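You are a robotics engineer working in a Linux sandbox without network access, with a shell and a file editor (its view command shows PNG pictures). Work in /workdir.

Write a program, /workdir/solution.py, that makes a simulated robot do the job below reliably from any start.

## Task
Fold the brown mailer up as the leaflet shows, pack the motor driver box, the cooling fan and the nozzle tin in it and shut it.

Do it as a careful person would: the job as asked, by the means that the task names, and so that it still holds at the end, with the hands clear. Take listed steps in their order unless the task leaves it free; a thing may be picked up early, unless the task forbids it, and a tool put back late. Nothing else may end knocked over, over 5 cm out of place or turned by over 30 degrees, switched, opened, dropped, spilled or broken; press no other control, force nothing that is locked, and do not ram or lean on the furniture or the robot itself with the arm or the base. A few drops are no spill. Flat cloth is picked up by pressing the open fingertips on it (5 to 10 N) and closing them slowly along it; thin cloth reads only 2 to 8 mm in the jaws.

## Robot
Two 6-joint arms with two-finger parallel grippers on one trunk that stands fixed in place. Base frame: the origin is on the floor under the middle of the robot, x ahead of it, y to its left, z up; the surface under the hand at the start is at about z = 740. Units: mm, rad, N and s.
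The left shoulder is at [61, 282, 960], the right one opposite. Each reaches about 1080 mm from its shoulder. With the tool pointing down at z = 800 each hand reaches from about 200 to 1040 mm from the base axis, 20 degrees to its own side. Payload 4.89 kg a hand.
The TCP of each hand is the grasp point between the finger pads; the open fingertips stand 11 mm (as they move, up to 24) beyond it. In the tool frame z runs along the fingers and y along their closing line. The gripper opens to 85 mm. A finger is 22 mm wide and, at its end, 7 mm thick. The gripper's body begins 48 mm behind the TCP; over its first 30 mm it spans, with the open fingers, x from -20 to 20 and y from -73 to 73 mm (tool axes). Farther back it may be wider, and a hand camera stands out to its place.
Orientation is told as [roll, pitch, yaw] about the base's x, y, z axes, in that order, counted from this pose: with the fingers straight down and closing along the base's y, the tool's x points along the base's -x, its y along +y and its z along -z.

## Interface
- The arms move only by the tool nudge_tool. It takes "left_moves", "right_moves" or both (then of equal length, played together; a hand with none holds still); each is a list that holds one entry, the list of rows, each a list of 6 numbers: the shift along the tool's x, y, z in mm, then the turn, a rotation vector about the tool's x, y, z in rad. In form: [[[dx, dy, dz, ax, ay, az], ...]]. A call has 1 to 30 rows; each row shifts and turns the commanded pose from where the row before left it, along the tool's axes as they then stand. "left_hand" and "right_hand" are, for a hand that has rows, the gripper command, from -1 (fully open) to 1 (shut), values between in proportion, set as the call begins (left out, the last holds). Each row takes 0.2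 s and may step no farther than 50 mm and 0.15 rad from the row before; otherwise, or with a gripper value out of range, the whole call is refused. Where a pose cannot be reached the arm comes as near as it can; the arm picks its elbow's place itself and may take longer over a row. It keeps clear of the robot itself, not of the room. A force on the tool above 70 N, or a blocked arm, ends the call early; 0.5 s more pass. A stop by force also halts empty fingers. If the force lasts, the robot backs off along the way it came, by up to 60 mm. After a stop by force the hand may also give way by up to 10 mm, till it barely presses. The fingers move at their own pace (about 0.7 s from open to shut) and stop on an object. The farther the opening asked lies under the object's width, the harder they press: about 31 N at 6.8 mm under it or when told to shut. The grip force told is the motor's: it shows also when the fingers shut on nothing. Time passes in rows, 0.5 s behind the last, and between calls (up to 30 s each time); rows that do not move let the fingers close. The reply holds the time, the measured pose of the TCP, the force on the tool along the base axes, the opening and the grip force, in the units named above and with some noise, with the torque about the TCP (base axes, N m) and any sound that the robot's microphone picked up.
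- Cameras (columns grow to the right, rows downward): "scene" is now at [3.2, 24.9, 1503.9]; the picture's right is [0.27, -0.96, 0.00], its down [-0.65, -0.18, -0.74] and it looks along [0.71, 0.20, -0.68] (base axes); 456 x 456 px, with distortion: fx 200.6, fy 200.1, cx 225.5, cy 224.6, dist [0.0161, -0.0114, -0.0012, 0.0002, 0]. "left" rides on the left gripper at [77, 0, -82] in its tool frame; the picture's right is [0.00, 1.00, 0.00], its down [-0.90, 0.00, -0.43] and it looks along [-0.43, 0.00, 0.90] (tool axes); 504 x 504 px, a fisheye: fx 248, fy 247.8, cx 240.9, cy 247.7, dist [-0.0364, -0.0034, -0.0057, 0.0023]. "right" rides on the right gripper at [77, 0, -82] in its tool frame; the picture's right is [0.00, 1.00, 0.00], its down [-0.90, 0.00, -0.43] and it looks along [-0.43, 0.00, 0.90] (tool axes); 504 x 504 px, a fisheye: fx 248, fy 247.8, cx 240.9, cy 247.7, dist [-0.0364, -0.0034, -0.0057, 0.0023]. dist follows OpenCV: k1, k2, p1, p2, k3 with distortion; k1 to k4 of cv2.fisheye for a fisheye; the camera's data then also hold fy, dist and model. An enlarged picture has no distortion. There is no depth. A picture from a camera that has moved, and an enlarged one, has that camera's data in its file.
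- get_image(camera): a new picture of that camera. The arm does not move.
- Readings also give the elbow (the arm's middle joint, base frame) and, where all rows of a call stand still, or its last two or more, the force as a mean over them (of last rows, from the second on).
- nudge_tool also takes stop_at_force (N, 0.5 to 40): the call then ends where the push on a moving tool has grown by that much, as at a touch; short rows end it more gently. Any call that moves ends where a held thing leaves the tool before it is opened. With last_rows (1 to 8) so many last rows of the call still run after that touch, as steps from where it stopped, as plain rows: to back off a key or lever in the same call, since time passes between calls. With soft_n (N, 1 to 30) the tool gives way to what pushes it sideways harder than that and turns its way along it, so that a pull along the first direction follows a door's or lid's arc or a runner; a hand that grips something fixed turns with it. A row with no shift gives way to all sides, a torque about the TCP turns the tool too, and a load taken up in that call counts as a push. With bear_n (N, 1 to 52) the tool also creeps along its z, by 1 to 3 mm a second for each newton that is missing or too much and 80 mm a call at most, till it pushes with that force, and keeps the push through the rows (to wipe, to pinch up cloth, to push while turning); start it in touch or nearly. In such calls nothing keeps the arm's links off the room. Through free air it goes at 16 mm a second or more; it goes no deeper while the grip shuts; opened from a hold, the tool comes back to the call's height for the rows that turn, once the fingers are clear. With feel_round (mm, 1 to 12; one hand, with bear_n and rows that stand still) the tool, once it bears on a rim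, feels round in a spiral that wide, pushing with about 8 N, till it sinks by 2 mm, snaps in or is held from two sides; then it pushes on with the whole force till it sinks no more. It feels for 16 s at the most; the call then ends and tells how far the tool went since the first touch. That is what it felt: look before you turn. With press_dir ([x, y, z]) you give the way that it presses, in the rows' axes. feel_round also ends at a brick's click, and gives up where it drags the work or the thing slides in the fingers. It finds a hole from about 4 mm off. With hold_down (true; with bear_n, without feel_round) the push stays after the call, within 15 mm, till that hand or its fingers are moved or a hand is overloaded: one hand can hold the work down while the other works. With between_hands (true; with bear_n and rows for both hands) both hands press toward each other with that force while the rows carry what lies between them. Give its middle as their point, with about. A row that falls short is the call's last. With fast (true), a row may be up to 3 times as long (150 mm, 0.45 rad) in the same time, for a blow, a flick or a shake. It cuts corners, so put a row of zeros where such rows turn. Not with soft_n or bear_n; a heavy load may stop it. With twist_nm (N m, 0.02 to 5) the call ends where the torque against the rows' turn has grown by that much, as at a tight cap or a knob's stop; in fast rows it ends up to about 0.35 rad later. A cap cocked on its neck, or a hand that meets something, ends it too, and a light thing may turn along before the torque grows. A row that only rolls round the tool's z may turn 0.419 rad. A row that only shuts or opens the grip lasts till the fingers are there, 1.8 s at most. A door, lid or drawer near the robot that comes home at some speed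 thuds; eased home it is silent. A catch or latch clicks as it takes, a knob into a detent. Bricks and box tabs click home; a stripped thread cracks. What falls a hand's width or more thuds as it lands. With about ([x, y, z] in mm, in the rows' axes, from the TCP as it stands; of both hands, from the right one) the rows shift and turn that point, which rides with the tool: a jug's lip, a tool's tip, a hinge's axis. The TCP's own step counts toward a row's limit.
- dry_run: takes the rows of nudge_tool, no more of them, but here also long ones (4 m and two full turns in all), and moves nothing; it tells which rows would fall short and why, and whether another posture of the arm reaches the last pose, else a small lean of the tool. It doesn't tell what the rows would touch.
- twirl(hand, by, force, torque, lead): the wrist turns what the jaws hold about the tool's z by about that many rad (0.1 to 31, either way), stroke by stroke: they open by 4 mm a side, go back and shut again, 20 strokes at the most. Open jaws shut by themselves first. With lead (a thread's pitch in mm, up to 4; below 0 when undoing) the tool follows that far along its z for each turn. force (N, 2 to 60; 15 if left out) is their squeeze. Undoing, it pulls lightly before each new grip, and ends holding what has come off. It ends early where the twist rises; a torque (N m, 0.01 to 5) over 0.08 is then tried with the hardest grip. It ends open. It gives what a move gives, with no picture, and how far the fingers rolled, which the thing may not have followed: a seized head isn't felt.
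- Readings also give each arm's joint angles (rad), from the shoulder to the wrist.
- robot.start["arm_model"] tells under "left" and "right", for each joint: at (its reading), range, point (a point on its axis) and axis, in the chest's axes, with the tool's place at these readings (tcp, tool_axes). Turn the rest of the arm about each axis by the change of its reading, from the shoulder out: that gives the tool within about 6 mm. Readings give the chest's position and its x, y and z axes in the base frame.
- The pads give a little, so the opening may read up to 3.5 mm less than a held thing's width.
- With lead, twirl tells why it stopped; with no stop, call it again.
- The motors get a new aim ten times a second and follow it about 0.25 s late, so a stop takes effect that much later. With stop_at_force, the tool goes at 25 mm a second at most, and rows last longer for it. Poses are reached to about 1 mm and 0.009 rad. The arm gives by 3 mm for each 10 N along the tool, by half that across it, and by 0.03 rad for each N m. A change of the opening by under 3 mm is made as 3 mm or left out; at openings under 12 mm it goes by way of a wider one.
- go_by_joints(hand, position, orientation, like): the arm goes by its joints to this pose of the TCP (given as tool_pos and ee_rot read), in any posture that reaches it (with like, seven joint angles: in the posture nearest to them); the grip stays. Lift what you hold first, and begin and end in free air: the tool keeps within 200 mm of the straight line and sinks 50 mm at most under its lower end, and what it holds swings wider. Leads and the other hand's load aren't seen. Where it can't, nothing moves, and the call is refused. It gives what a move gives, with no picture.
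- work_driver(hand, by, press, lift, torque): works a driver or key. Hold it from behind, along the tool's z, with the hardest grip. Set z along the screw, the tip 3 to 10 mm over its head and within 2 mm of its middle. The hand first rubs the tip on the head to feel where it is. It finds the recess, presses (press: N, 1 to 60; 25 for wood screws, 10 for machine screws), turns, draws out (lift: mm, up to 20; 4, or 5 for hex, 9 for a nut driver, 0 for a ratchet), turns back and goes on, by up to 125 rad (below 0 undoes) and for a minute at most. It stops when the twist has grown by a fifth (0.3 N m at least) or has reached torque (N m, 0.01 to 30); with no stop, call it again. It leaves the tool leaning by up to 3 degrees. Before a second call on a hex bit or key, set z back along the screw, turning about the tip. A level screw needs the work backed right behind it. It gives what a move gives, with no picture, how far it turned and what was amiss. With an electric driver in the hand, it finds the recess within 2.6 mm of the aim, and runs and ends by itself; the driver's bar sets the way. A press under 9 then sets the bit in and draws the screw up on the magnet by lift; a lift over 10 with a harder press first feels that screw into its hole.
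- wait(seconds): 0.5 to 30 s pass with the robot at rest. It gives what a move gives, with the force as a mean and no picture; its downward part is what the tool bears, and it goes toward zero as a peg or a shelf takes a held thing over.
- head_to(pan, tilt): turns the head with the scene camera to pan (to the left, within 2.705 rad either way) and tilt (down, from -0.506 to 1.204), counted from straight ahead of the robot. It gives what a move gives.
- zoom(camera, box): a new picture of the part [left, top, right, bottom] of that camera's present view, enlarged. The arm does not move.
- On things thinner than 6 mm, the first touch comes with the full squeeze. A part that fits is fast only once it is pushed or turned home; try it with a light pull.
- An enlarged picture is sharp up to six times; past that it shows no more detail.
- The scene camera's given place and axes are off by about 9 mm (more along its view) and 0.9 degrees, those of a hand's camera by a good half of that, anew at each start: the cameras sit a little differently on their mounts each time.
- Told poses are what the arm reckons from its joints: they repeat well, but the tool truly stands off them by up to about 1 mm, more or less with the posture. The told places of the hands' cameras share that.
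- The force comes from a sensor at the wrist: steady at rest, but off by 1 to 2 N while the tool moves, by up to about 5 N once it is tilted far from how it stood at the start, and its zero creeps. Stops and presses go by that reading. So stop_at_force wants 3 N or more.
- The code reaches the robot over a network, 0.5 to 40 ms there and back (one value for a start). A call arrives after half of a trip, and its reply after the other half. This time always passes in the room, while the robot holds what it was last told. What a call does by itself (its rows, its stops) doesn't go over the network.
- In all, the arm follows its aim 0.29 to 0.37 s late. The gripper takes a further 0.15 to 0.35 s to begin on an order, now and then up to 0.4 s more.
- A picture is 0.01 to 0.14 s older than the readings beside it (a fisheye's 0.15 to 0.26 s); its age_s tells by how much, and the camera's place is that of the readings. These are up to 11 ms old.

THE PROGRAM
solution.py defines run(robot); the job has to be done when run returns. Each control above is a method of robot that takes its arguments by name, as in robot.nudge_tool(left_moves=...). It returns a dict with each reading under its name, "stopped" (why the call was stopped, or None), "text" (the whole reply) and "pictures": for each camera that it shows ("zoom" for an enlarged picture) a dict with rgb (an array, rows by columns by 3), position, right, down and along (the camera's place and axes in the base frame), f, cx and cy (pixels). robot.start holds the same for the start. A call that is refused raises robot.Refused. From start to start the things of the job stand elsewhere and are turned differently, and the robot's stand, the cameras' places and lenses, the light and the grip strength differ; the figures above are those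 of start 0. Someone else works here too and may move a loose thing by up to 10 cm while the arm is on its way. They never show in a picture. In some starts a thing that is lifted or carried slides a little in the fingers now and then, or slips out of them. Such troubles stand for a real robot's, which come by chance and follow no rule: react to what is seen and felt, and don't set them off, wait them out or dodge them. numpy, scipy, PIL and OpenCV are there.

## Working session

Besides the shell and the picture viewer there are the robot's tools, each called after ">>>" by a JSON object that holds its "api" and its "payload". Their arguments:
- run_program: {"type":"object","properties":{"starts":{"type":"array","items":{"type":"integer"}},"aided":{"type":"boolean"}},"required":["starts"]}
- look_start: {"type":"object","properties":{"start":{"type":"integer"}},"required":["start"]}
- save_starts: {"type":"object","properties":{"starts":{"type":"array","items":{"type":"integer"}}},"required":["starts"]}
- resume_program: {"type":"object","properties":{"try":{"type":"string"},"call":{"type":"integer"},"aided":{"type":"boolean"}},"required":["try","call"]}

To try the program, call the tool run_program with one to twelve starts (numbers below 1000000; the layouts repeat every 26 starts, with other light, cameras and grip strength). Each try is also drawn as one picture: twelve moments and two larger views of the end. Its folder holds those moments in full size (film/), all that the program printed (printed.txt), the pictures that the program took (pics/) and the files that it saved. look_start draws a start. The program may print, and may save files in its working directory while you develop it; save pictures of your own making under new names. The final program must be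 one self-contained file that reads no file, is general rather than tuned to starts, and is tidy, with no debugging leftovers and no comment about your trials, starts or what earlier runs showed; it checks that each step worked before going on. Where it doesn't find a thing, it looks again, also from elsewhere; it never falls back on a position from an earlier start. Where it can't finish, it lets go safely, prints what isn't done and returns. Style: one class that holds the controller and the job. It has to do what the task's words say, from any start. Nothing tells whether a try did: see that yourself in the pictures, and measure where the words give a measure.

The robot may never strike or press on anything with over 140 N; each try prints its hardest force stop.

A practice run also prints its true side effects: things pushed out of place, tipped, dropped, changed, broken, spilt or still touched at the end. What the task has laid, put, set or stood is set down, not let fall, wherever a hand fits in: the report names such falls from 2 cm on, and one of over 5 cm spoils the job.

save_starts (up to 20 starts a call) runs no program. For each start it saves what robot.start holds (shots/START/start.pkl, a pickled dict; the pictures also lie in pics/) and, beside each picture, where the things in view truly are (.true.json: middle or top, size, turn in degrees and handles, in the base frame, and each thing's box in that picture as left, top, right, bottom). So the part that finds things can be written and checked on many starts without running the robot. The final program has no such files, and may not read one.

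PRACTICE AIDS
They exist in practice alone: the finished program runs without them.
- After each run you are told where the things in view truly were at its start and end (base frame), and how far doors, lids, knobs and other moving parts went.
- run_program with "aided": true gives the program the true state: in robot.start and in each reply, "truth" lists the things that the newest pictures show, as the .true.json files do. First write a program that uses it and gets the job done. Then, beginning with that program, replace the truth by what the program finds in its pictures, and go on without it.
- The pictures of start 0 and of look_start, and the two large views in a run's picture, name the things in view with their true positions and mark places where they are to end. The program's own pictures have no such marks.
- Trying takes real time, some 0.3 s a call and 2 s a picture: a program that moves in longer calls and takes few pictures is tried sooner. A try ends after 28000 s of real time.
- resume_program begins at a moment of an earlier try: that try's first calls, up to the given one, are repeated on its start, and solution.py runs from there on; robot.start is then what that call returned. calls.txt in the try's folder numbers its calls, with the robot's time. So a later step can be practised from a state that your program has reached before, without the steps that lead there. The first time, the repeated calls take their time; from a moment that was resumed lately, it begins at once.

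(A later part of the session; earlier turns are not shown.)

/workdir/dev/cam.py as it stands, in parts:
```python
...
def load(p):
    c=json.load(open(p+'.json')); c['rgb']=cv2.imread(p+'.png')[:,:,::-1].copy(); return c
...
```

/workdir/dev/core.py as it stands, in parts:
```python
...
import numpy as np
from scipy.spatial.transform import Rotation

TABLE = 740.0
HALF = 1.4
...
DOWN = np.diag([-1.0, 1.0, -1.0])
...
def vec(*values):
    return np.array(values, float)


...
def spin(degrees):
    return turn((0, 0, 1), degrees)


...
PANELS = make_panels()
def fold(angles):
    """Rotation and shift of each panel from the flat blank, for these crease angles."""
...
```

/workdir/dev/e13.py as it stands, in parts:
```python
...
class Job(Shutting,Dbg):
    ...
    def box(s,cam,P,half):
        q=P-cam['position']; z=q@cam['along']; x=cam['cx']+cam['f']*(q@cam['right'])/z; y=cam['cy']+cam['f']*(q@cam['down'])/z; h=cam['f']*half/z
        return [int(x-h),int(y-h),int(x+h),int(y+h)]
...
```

View /tmp/a.png

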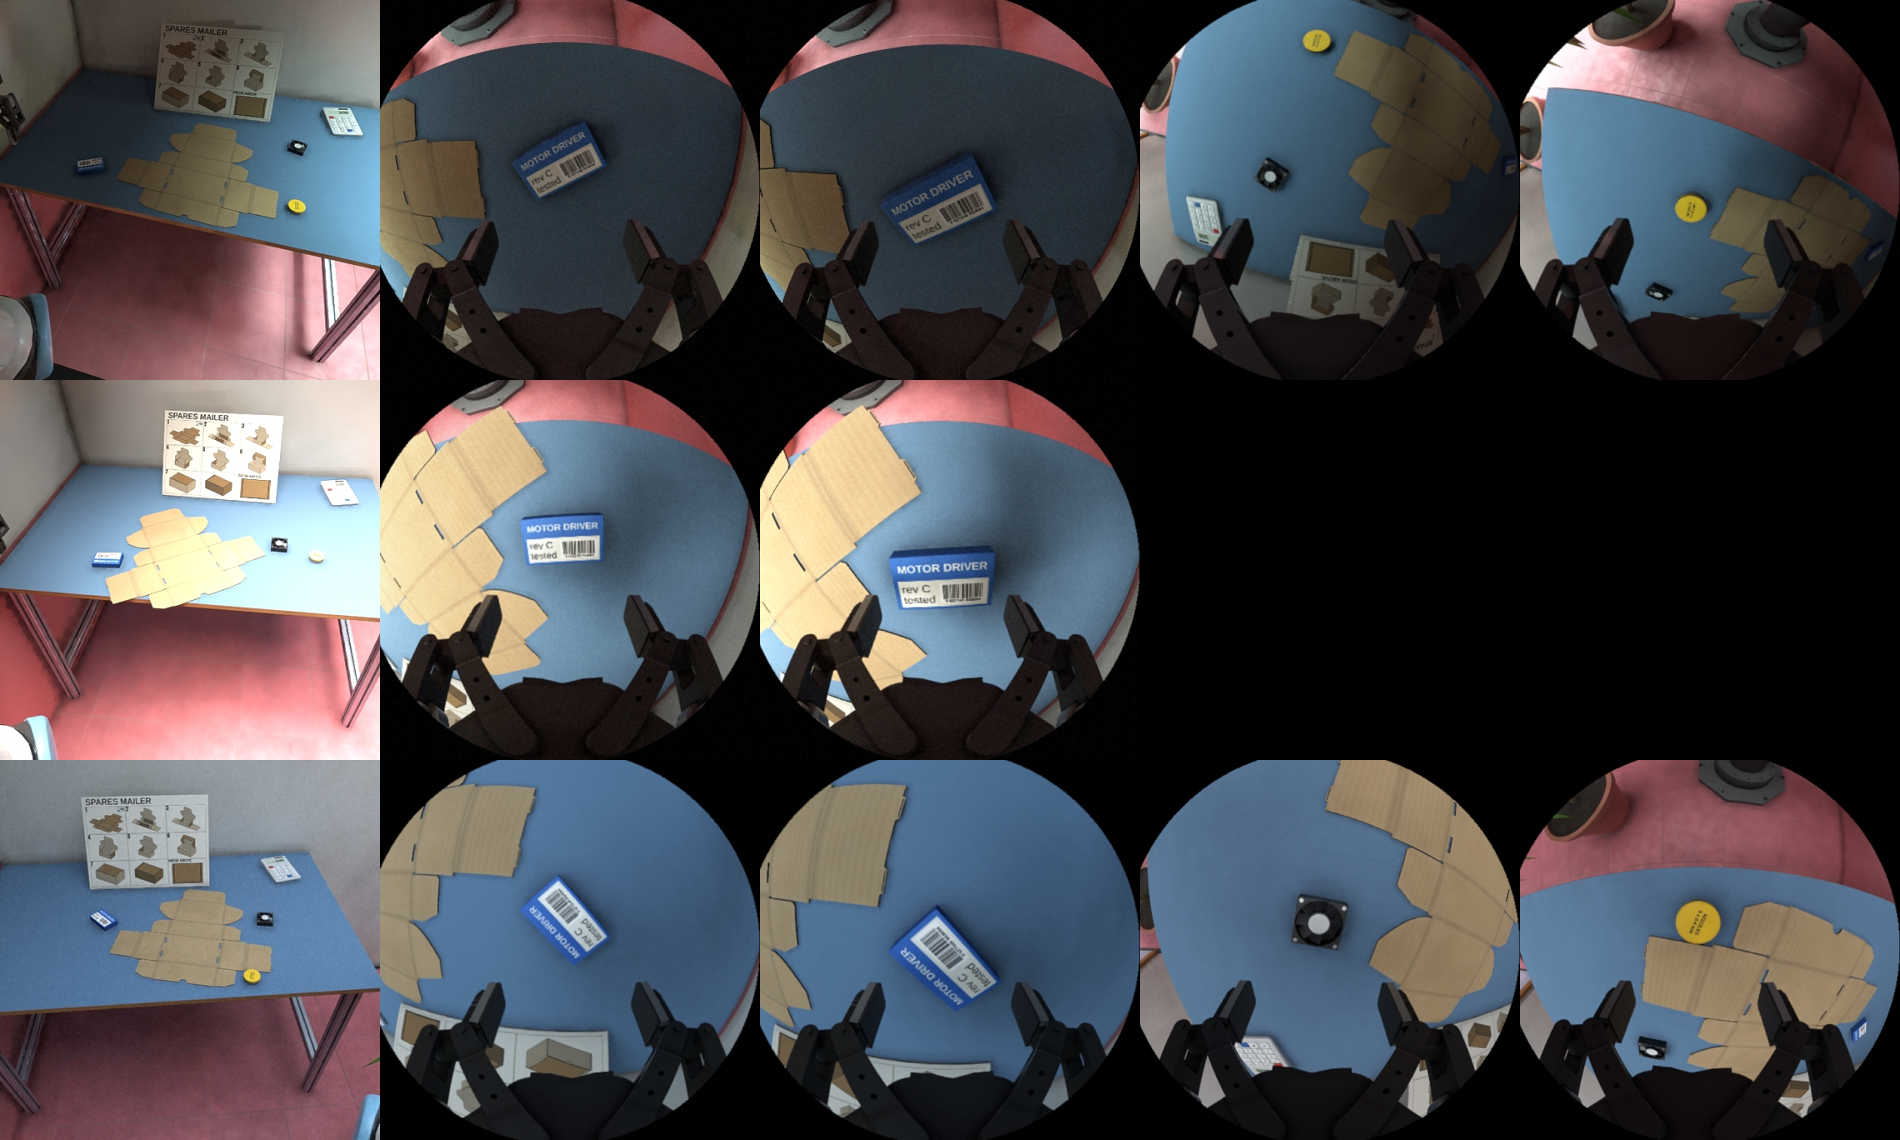

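```bash
cd /workdir && cat > dev/vis.py <<'EOF'


def pixels(view, points, mount):
    """Where base-frame points show in a picture, given the correction of the camera's mount."""
    frame = view["frame"]
    rays = (points - view["position"]) @ frame
    rays = rays @ Rotation.from_rotvec(np.radians(mount[3:])).as_matrix() + mount[:3]
    x, y, z = np.moveaxis(rays @ frame.T @ np.array([view["right"], view["down"], view["along"]]).T, -1, 0)
    k = view.get("dist")
    if view.get("model") == "fisheye":
        radius = np.hypot(x, y) + 1e-9
        angle = np.arctan2(radius, z)
        angle = np.where(angle < 1.25, angle * np.polyval([*k[::-1], 1], angle ** 2), angle)
        x, y = x * angle / radius, y * angle / radius
    else:
        x, y = x / np.maximum(z, 1), y / np.maximum(z, 1)
        if k is not None:
            square = np.minimum(x * x + y * y, 3)
            gain = 1 + k[0] * square + k[1] * square ** 2 + k[4] * square ** 3
            x, y = (x * gain + 2 * k[2] * x * y + k[3] * (square + 2 * x * x),
                    y * gain + 2 * k[3] * x * y + k[2] * (square + 2 * y * y))
    return np.clip(np.stack([view["f"] * x + view["cx"], view.get("fy", view["f"]) * y + view["cy"]], -1), -3000, 3000)


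def sample(image, places):
    places = places.astype(np.float32)
    return cv2.remap(image, places[..., 0], places[..., 1], cv2.INTER_LINEAR)


def colours(rgb):
    """Warmth of each pixel, and which pixels look like card and which like the table."""
    red, green, blue = np.moveaxis(rgb.astype(np.float32), -1, 0)
    total = red + green + blue + 20
    warmth = (1.3 * red + 0.7 * green - 2 * blue) / total
    card = (warmth > 0.06) & (green - blue > 0.3 * (red - blue)) & (green < 1.04 * red)
    table = (warmth < -0.07) & (total > 70)
    return warmth, card, table


def make_rims():
    """Points along each panel's outline, each with a neighbour that gives the outline's direction."""
    rims = {}
    for name, (_, _, _, outline) in PANELS.items():
        points = []
        for a, b in zip(np.array(outline), np.roll(outline, -1, 0)):
            length = np.linalg.norm(b - a)
            for along in np.linspace(5, length - 5, int(length / 7)) if length > 14 else ():
                u, v = a + (b - a) * along / length
                if "inner" not in name or abs(u) < 230 or not 15 < abs(v) < 45:
                    points.append([(u, v, 0), (u, v, 2 * HALF), (*((u, v) + (b - a) / length), 0)])
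        rims[name] = np.array(points).reshape(-1, 3, 3)
    return rims


RIMS = make_rims()


def in_base(pose, points):
    return points @ spin(pose[2]).T + (pose[0], pose[1], TABLE)


def silhouette(view, mount, pose, angles):
    mask = np.zeros(view["rgb"].shape[:2], np.uint8)
    for name, (rot, shift) in fold(angles).items():
        outline = np.array(PANELS[name][3])
        outline = np.linspace(outline, np.roll(outline, -1, 0), 4, endpoint=False, axis=1).reshape(-1, 2)
        faces = np.array([np.c_[outline, np.full(len(outline), z)] for z in (0, HALF, 2 * HALF)])
        for face in pixels(view, in_base(pose, faces @ rot.T + shift), mount):
            cv2.fillPoly(mask, [np.int32(face * 8)], 1, shift=3)
    return mask


def find_edges(view, mount, pose, angles, names, reach):
    """Outline points that should stand against the table, their picture normals, and where the picture has them."""
    placed = fold(angles)
    rims = np.concatenate([RIMS[name] @ placed[name][0].T + placed[name][1] for name in names])
    under, over, ahead = np.moveaxis(pixels(view, in_base(pose, rims), mount), 1, 0)
    scale = np.linalg.norm(ahead - under, axis=1) + 1e-6
    normal = (ahead - under)[:, ::-1] * (1, -1) / scale[:, None]
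    rims, under, over, normal, scale = (np.concatenate([a, -a if a is normal else a]) for a in (rims, under, over, normal, scale))
    upper = ((over - under) * normal).sum(1) > 0
    points, seen = np.where(upper[:, None], rims[:, 1], rims[:, 0]), np.where(upper[:, None], over, under)
    mask = silhouette(view, mount, pose, angles)
    free = ~sample(mask, seen[:, None] + normal[:, None] * vec(2.5, 4, 6)[:, None]).any(1) & (scale > 0.25)
    if not free.any():
        return points[:0], normal[:0], seen[:0]
    points, seen, normal = points[free], seen[free], normal[free]
    offsets = np.arange(-reach - 3, reach + 3.1, 0.5)
    line = seen[:, None] + normal[:, None] * offsets[:, None]
    across = normal[:, None, ::-1] * (1, -1)
    warmth, card, table = colours(sum(sample(view["rgb"], line + k * across) for k in (-1.5, 0, 1.5)) / 3)
    drop = warmth[:, 2:-10] + warmth[:, 4:-8] - warmth[:, 8:-4] - warmth[:, 10:-2]
    best = np.argmax(drop * (card[:, :-12] & table[:, 12:]), 1)
    rows, middle = np.arange(len(best)), np.clip(best, 1, drop.shape[1] - 2)
    before, peak, after = (drop[rows, middle + k] for k in (-1, 0, 1))
    good = (best == middle) & (peak >= before) & (peak > after) & (peak > 0.12)
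    offset = offsets[middle + 6] + 0.25 * (before - after) / np.minimum(before - 2 * peak + after, -1e-6)
    return points[good], normal[good], (seen + normal * offset[:, None])[good]


def fit(views, mounts, pose, angles, names, reaches, adjust=()):
    """Fits the mailer's pose, and the mounts of the cameras to adjust, to the outline in the pictures."""
    def unpack(x):
        return x[:3], {**mounts, **{name: x[3 + 6 * k:9 + 6 * k] for k, name in enumerate(adjust)}}

    def misses(x):
        now, mount = unpack(x)
        gaps = [((pixels(view, in_base(now, points), mount[view["camera"]]) - seen) * normal).sum(1)
                for view, (points, normal, seen) in zip(views, edges)]
        return np.concatenate(gaps + [(x - prior) / spread])
    prior = np.r_[pose, np.zeros(6 * len(adjust))]
    spread = np.r_[20, 20, 10, np.tile([6, 6, 6, 0.7, 0.7, 0.7], len(adjust))]
    x = np.concatenate([pose] + [mounts[name] for name in adjust])
    for reach in reaches:
        now, mount = unpack(x)
        edges = [find_edges(view, mount[view["camera"]], now, angles, names, reach) for view in views]
        x = least_squares(misses, x, loss="cauchy", f_scale=reach / 4, x_scale=spread, max_nfev=12).x
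    return (*unpack(x), int((np.abs(misses(x)[:-len(x)]) < 1.2).sum()))
EOF
sed -i 's/^from scipy.spatial.transform import Rotation/from scipy.optimize import least_squares\nfrom scipy.spatial.transform import Rotation/' dev/core.py
cat > dev/off.py <<'EOF'
"""offline helpers"""
import pickle,time,json,glob
for _f in ('core','vis'): exec(open(f'/workdir/dev/{_f}.py').read())
np.set_printoptions(precision=1,suppress=True,linewidth=200)
def prep(v,camera=None,read=None):
    v=dict(v); v['camera']=camera or v['camera']; read=read or v['read']; v['rgb']=v['rgb'].astype(np.float32)
    v['frame']=np.eye(3) if v['camera']=='scene' else Rotation.from_euler('xyz',read[v['camera']+'_ee_rot']).as_matrix()@DOWN
    return v
def true_pose(T):
    g=lambda n:T.get('brown mailer '+n,T.get(n)); m=T['brown mailer']
    P={'front wall':(0,-56.5),'back wall':(0,56.5),'left outer wall':(-88.3,0),'right outer wall':(88.3,0)}
    pairs=[((0,0),m['centre'][:2])]+[(P[n],g(n)['pivot'][:2]) for n in P if g(n)]
    for h,sd in (('left',-1),('right',1)):
        t=g(h+' inner wall')
        if t and abs(t['centre'][2]-741.4)<1.5 and abs(t['now'])<3: pairs+=[((sd*198.1,0),t['centre'][:2]),((sd*224.4,0),t['handles'][0][:2]),((sd*164.1,0),t['pivot'][:2])]
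    def res(x): return np.r_[np.concatenate([x[:2]+spin(x[2])[:2,:2]@vec(*a)-b for a,b in pairs]),x[2]-m['yaw']]
    return least_squares(res,vec(*m['centre'][:2],m['yaw'])).x
def start(i):
    s=pickle.load(open(f'/workdir/shots/{i}/start.pkl','rb')); T={}
    for c in ('scene','left','right'):
        for t in json.load(open(f'/workdir/shots/{i}/pics/000_{c}.true.json'))['things']: T[t['name']]=t
    return [prep(p,c,s) for c,p in s['pictures'].items()],T
ZERO={c:np.zeros(6) for c in ('scene','left','right')}
EOF
cat > /tmp/c.py <<'EOF'
exec(open('/workdir/dev/off.py').read())
R={}
for s in (0,15,12,13):
    V=[prep(v) for v in pickle.load(open(f'runs/041_start{s}/views.pkl','rb'))]
    tp=true_pose(V[0]['truth']); W=[v for v in V if v['tag'][:3] in('cal','bla')]
    t=time.time(); cams=sorted({v['camera'] for v in W})
    pose,M,n=fit(W,ZERO,tp+(8,-8,1),{},PANELS,(20,12,6,3,3),cams)
    print(s,pose-tp,n,f'{time.time()-t:.1f}s',{c:M[c].round(2) for c in cams})
    for v in W:
        p1,_,n=fit([v],M,pose,{},PANELS,(3,3)); P,N,S=find_edges(v,M[v['camera']],pose,{},PANELS,4)
        e=((S-pixels(v,in_base(pose,P),M[v['camera']]))*N).sum(1)
        sc=v['f']/np.linalg.norm(in_base(pose,P)-v['position'],axis=1)
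        print('   ',v['camera'],v['tag'],p1-pose,n,f'mean{e.mean():.2f} sd{e.std():.2f}')
        if v['camera']!='scene':
          for p,x in zip(P,e/sc): R.setdefault((round(abs(p[0])/4)*4,round(p[1]/4)*4),[]).append(x)
im=np.full((900,600,3),255,np.uint8)
for (u,v),x in R.items():
    m=np.median(x); cv2.circle(im,(int(40+2*u),int(620-2*v)),4,(int(np.clip(128-m*100,0,255)),128,int(np.clip(128+m*100,0,255))),-1)
    if abs(m)>0.45 and len(x)>3: cv2.putText(im,f'{m:.1f}',(int(48+2*u),int(624-2*v)),0,0.35,(0,0,0))
cv2.imwrite('/tmp/a.png',im)
EOF
python3 /tmp/c.py
```

```text
0 [ 0.1 -0.2 -1.5] 1340 0.9s {'left': array([ 2.7, -3. , -1.6, -0.5,  0.4,  2.2]), 'right': array([ 5.4, -4.8, -5. ,  0.3,  0.2,  1.2]), 'scene': array([  1.1, -23. ,  10.6,   0.3,   0.6,  -1.4])}
    scene blank [ 0. -0.  0.] 193 mean-0.01 sd0.29
    left cal-60 [ 0.1 -0.5  0.1] 196 mean0.06 sd0.29
    left cal0 [-0.3 -0.1 -0. ] 198 mean0.05 sd0.30
    left cal60 [ 0.   0.2 -0. ] 192 mean0.01 sd0.23
    right cal-60 [ 0.   0.4 -0. ] 191 mean0.08 sd0.25
    right cal0 [ 0.  -0.1  0. ] 185 mean-0.03 sd0.25
    right cal60 [ 0.1  0.1 -0. ] 186 mean0.03 sd0.23
15 [-0.7 -0.5 -0.1] 641 0.4s {'left': array([ 2.2, -0.8,  2.9,  0.3, -0. ,  0.1]), 'scene': array([ 6.3, 11.6, 10.2,  0.3,  0. , -0.1])}
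    scene blank [ 0.  0. -0.] 148 mean-0.02 sd0.25
    left cal-60 [0. 0. 0.] 173 mean0.10 sd0.26
    left cal0 [ 0.1 -0.1 -0. ] 161 mean0.06 sd0.27
    left cal60 [-0.1  0.1 -0. ] 159 mean0.03 sd0.24
12 [ 0.4 -0.2  0.4] 1345 0.8s {'left': array([ 3. ,  4.3, -3.3,  0.6,  0.3, -0.4]), 'right': array([-1.2, -3.4,  1.2,  0.2,  0.1, -1. ]), 'scene': array([ 4.2, 10.9,  9.6,  0.1, -0.5,  0.7])}
    scene blank [ 0.  0. -0.] 188 mean-0.05 sd0.32
    left cal-60 [-0.6 -0.  -0. ] 182 mean0.13 sd0.37
    left cal0 [-0.   0.1 -0. ] 182 mean-0.06 sd0.42
    left cal60 [-0.   1.2 -0. ] 198 mean0.12 sd0.44
    right cal-60 [ 0.7 -0.1  0. ] 194 mean-0.02 sd0.42
    right cal0 [-0.1 -0.2  0. ] 199 mean0.06 sd0.24
    right cal60 [ 0.1 -0.8 -0. ] 202 mean0.07 sd0.37
13 [ 1.   0.2 -0.5] 1113 0.9s {'left': array([ 1.8, -1.1, -0.7, -0.3,  0.2,  0.3]), 'right': array([-4.1, -4. ,  1.2, -0.3,  0.1,  0.2]), 'scene': array([ 9.3, -6.6, 13.6,  0.7, -0.1, -0.5])}
    scene blank [0. 0. 0.] 184 mean-0.04 sd0.40
    left cal-60 [0.1 0.2 0. ] 195 mean0.02 sd0.26
    left cal0 [-0.1 -0.2 -0. ] 190 mean0.09 sd0.27
    left cal60 [0.1 0.1 0. ] 184 mean0.06 sd0.23
    right cal-60 [ 0.2 -0.3 -0. ] 116 mean0.08 sd0.19
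    right cal0 [-0.1  0.1  0. ] 130 mean0.03 sd0.20
    right cal60 [-0.3 -0.1  0.1] 114 mean0.07 sd0.21
```

View /tmp/a.png

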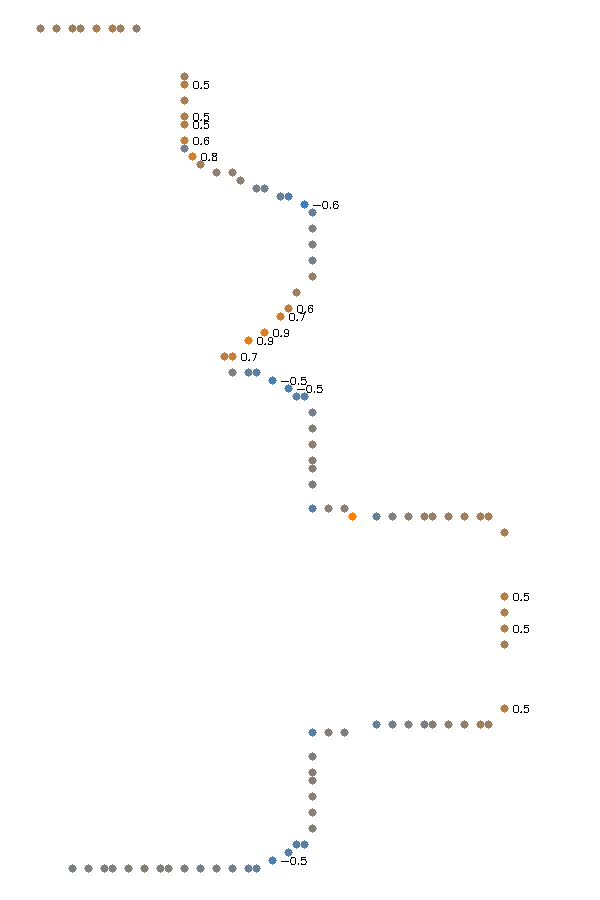

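```bash
cd /workdir && ls dev && wc -l dev/*.py && cat dev/mk.sh
```

```text
arm.py
cam.py
core.py
dbg.py
e1.py
e10.py
e11.py
e12.py
e13.py
e2.py
e3.py
e4.py
e5.py
e6.py
e7.py
e8.py
e9.py
fold.py
geo.py
ikcheck.py
last.sh
lib.py
lid.py
mk.sh
mont.py
off.py
vis.py
   28 dev/arm.py
   24 dev/cam.py
  227 dev/core.py
   49 dev/dbg.py
   16 dev/e1.py
    9 dev/e10.py
   14 dev/e11.py
   13 dev/e12.py
   30 dev/e13.py
   16 dev/e2.py
   12 dev/e3.py
   33 dev/e4.py
   16 dev/e5.py
   18 dev/e6.py
   13 dev/e7.py
   29 dev/e8.py
   10 dev/e9.py
  173 dev/fold.py
   81 dev/geo.py
   10 dev/ikcheck.py
   70 dev/lib.py
   90 dev/lid.py
   13 dev/mont.py
   23 dev/off.py
  118 dev/vis.py
 1135 total
#!/bin/bash
cd /workdir; cat dev/core.py dev/dbg.py $(ls dev/vis.py 2>/dev/null) dev/fold.py dev/lid.py dev/$1.py > solution.py; python3 -c "import ast;ast.parse(open('solution.py').read())"; date
```

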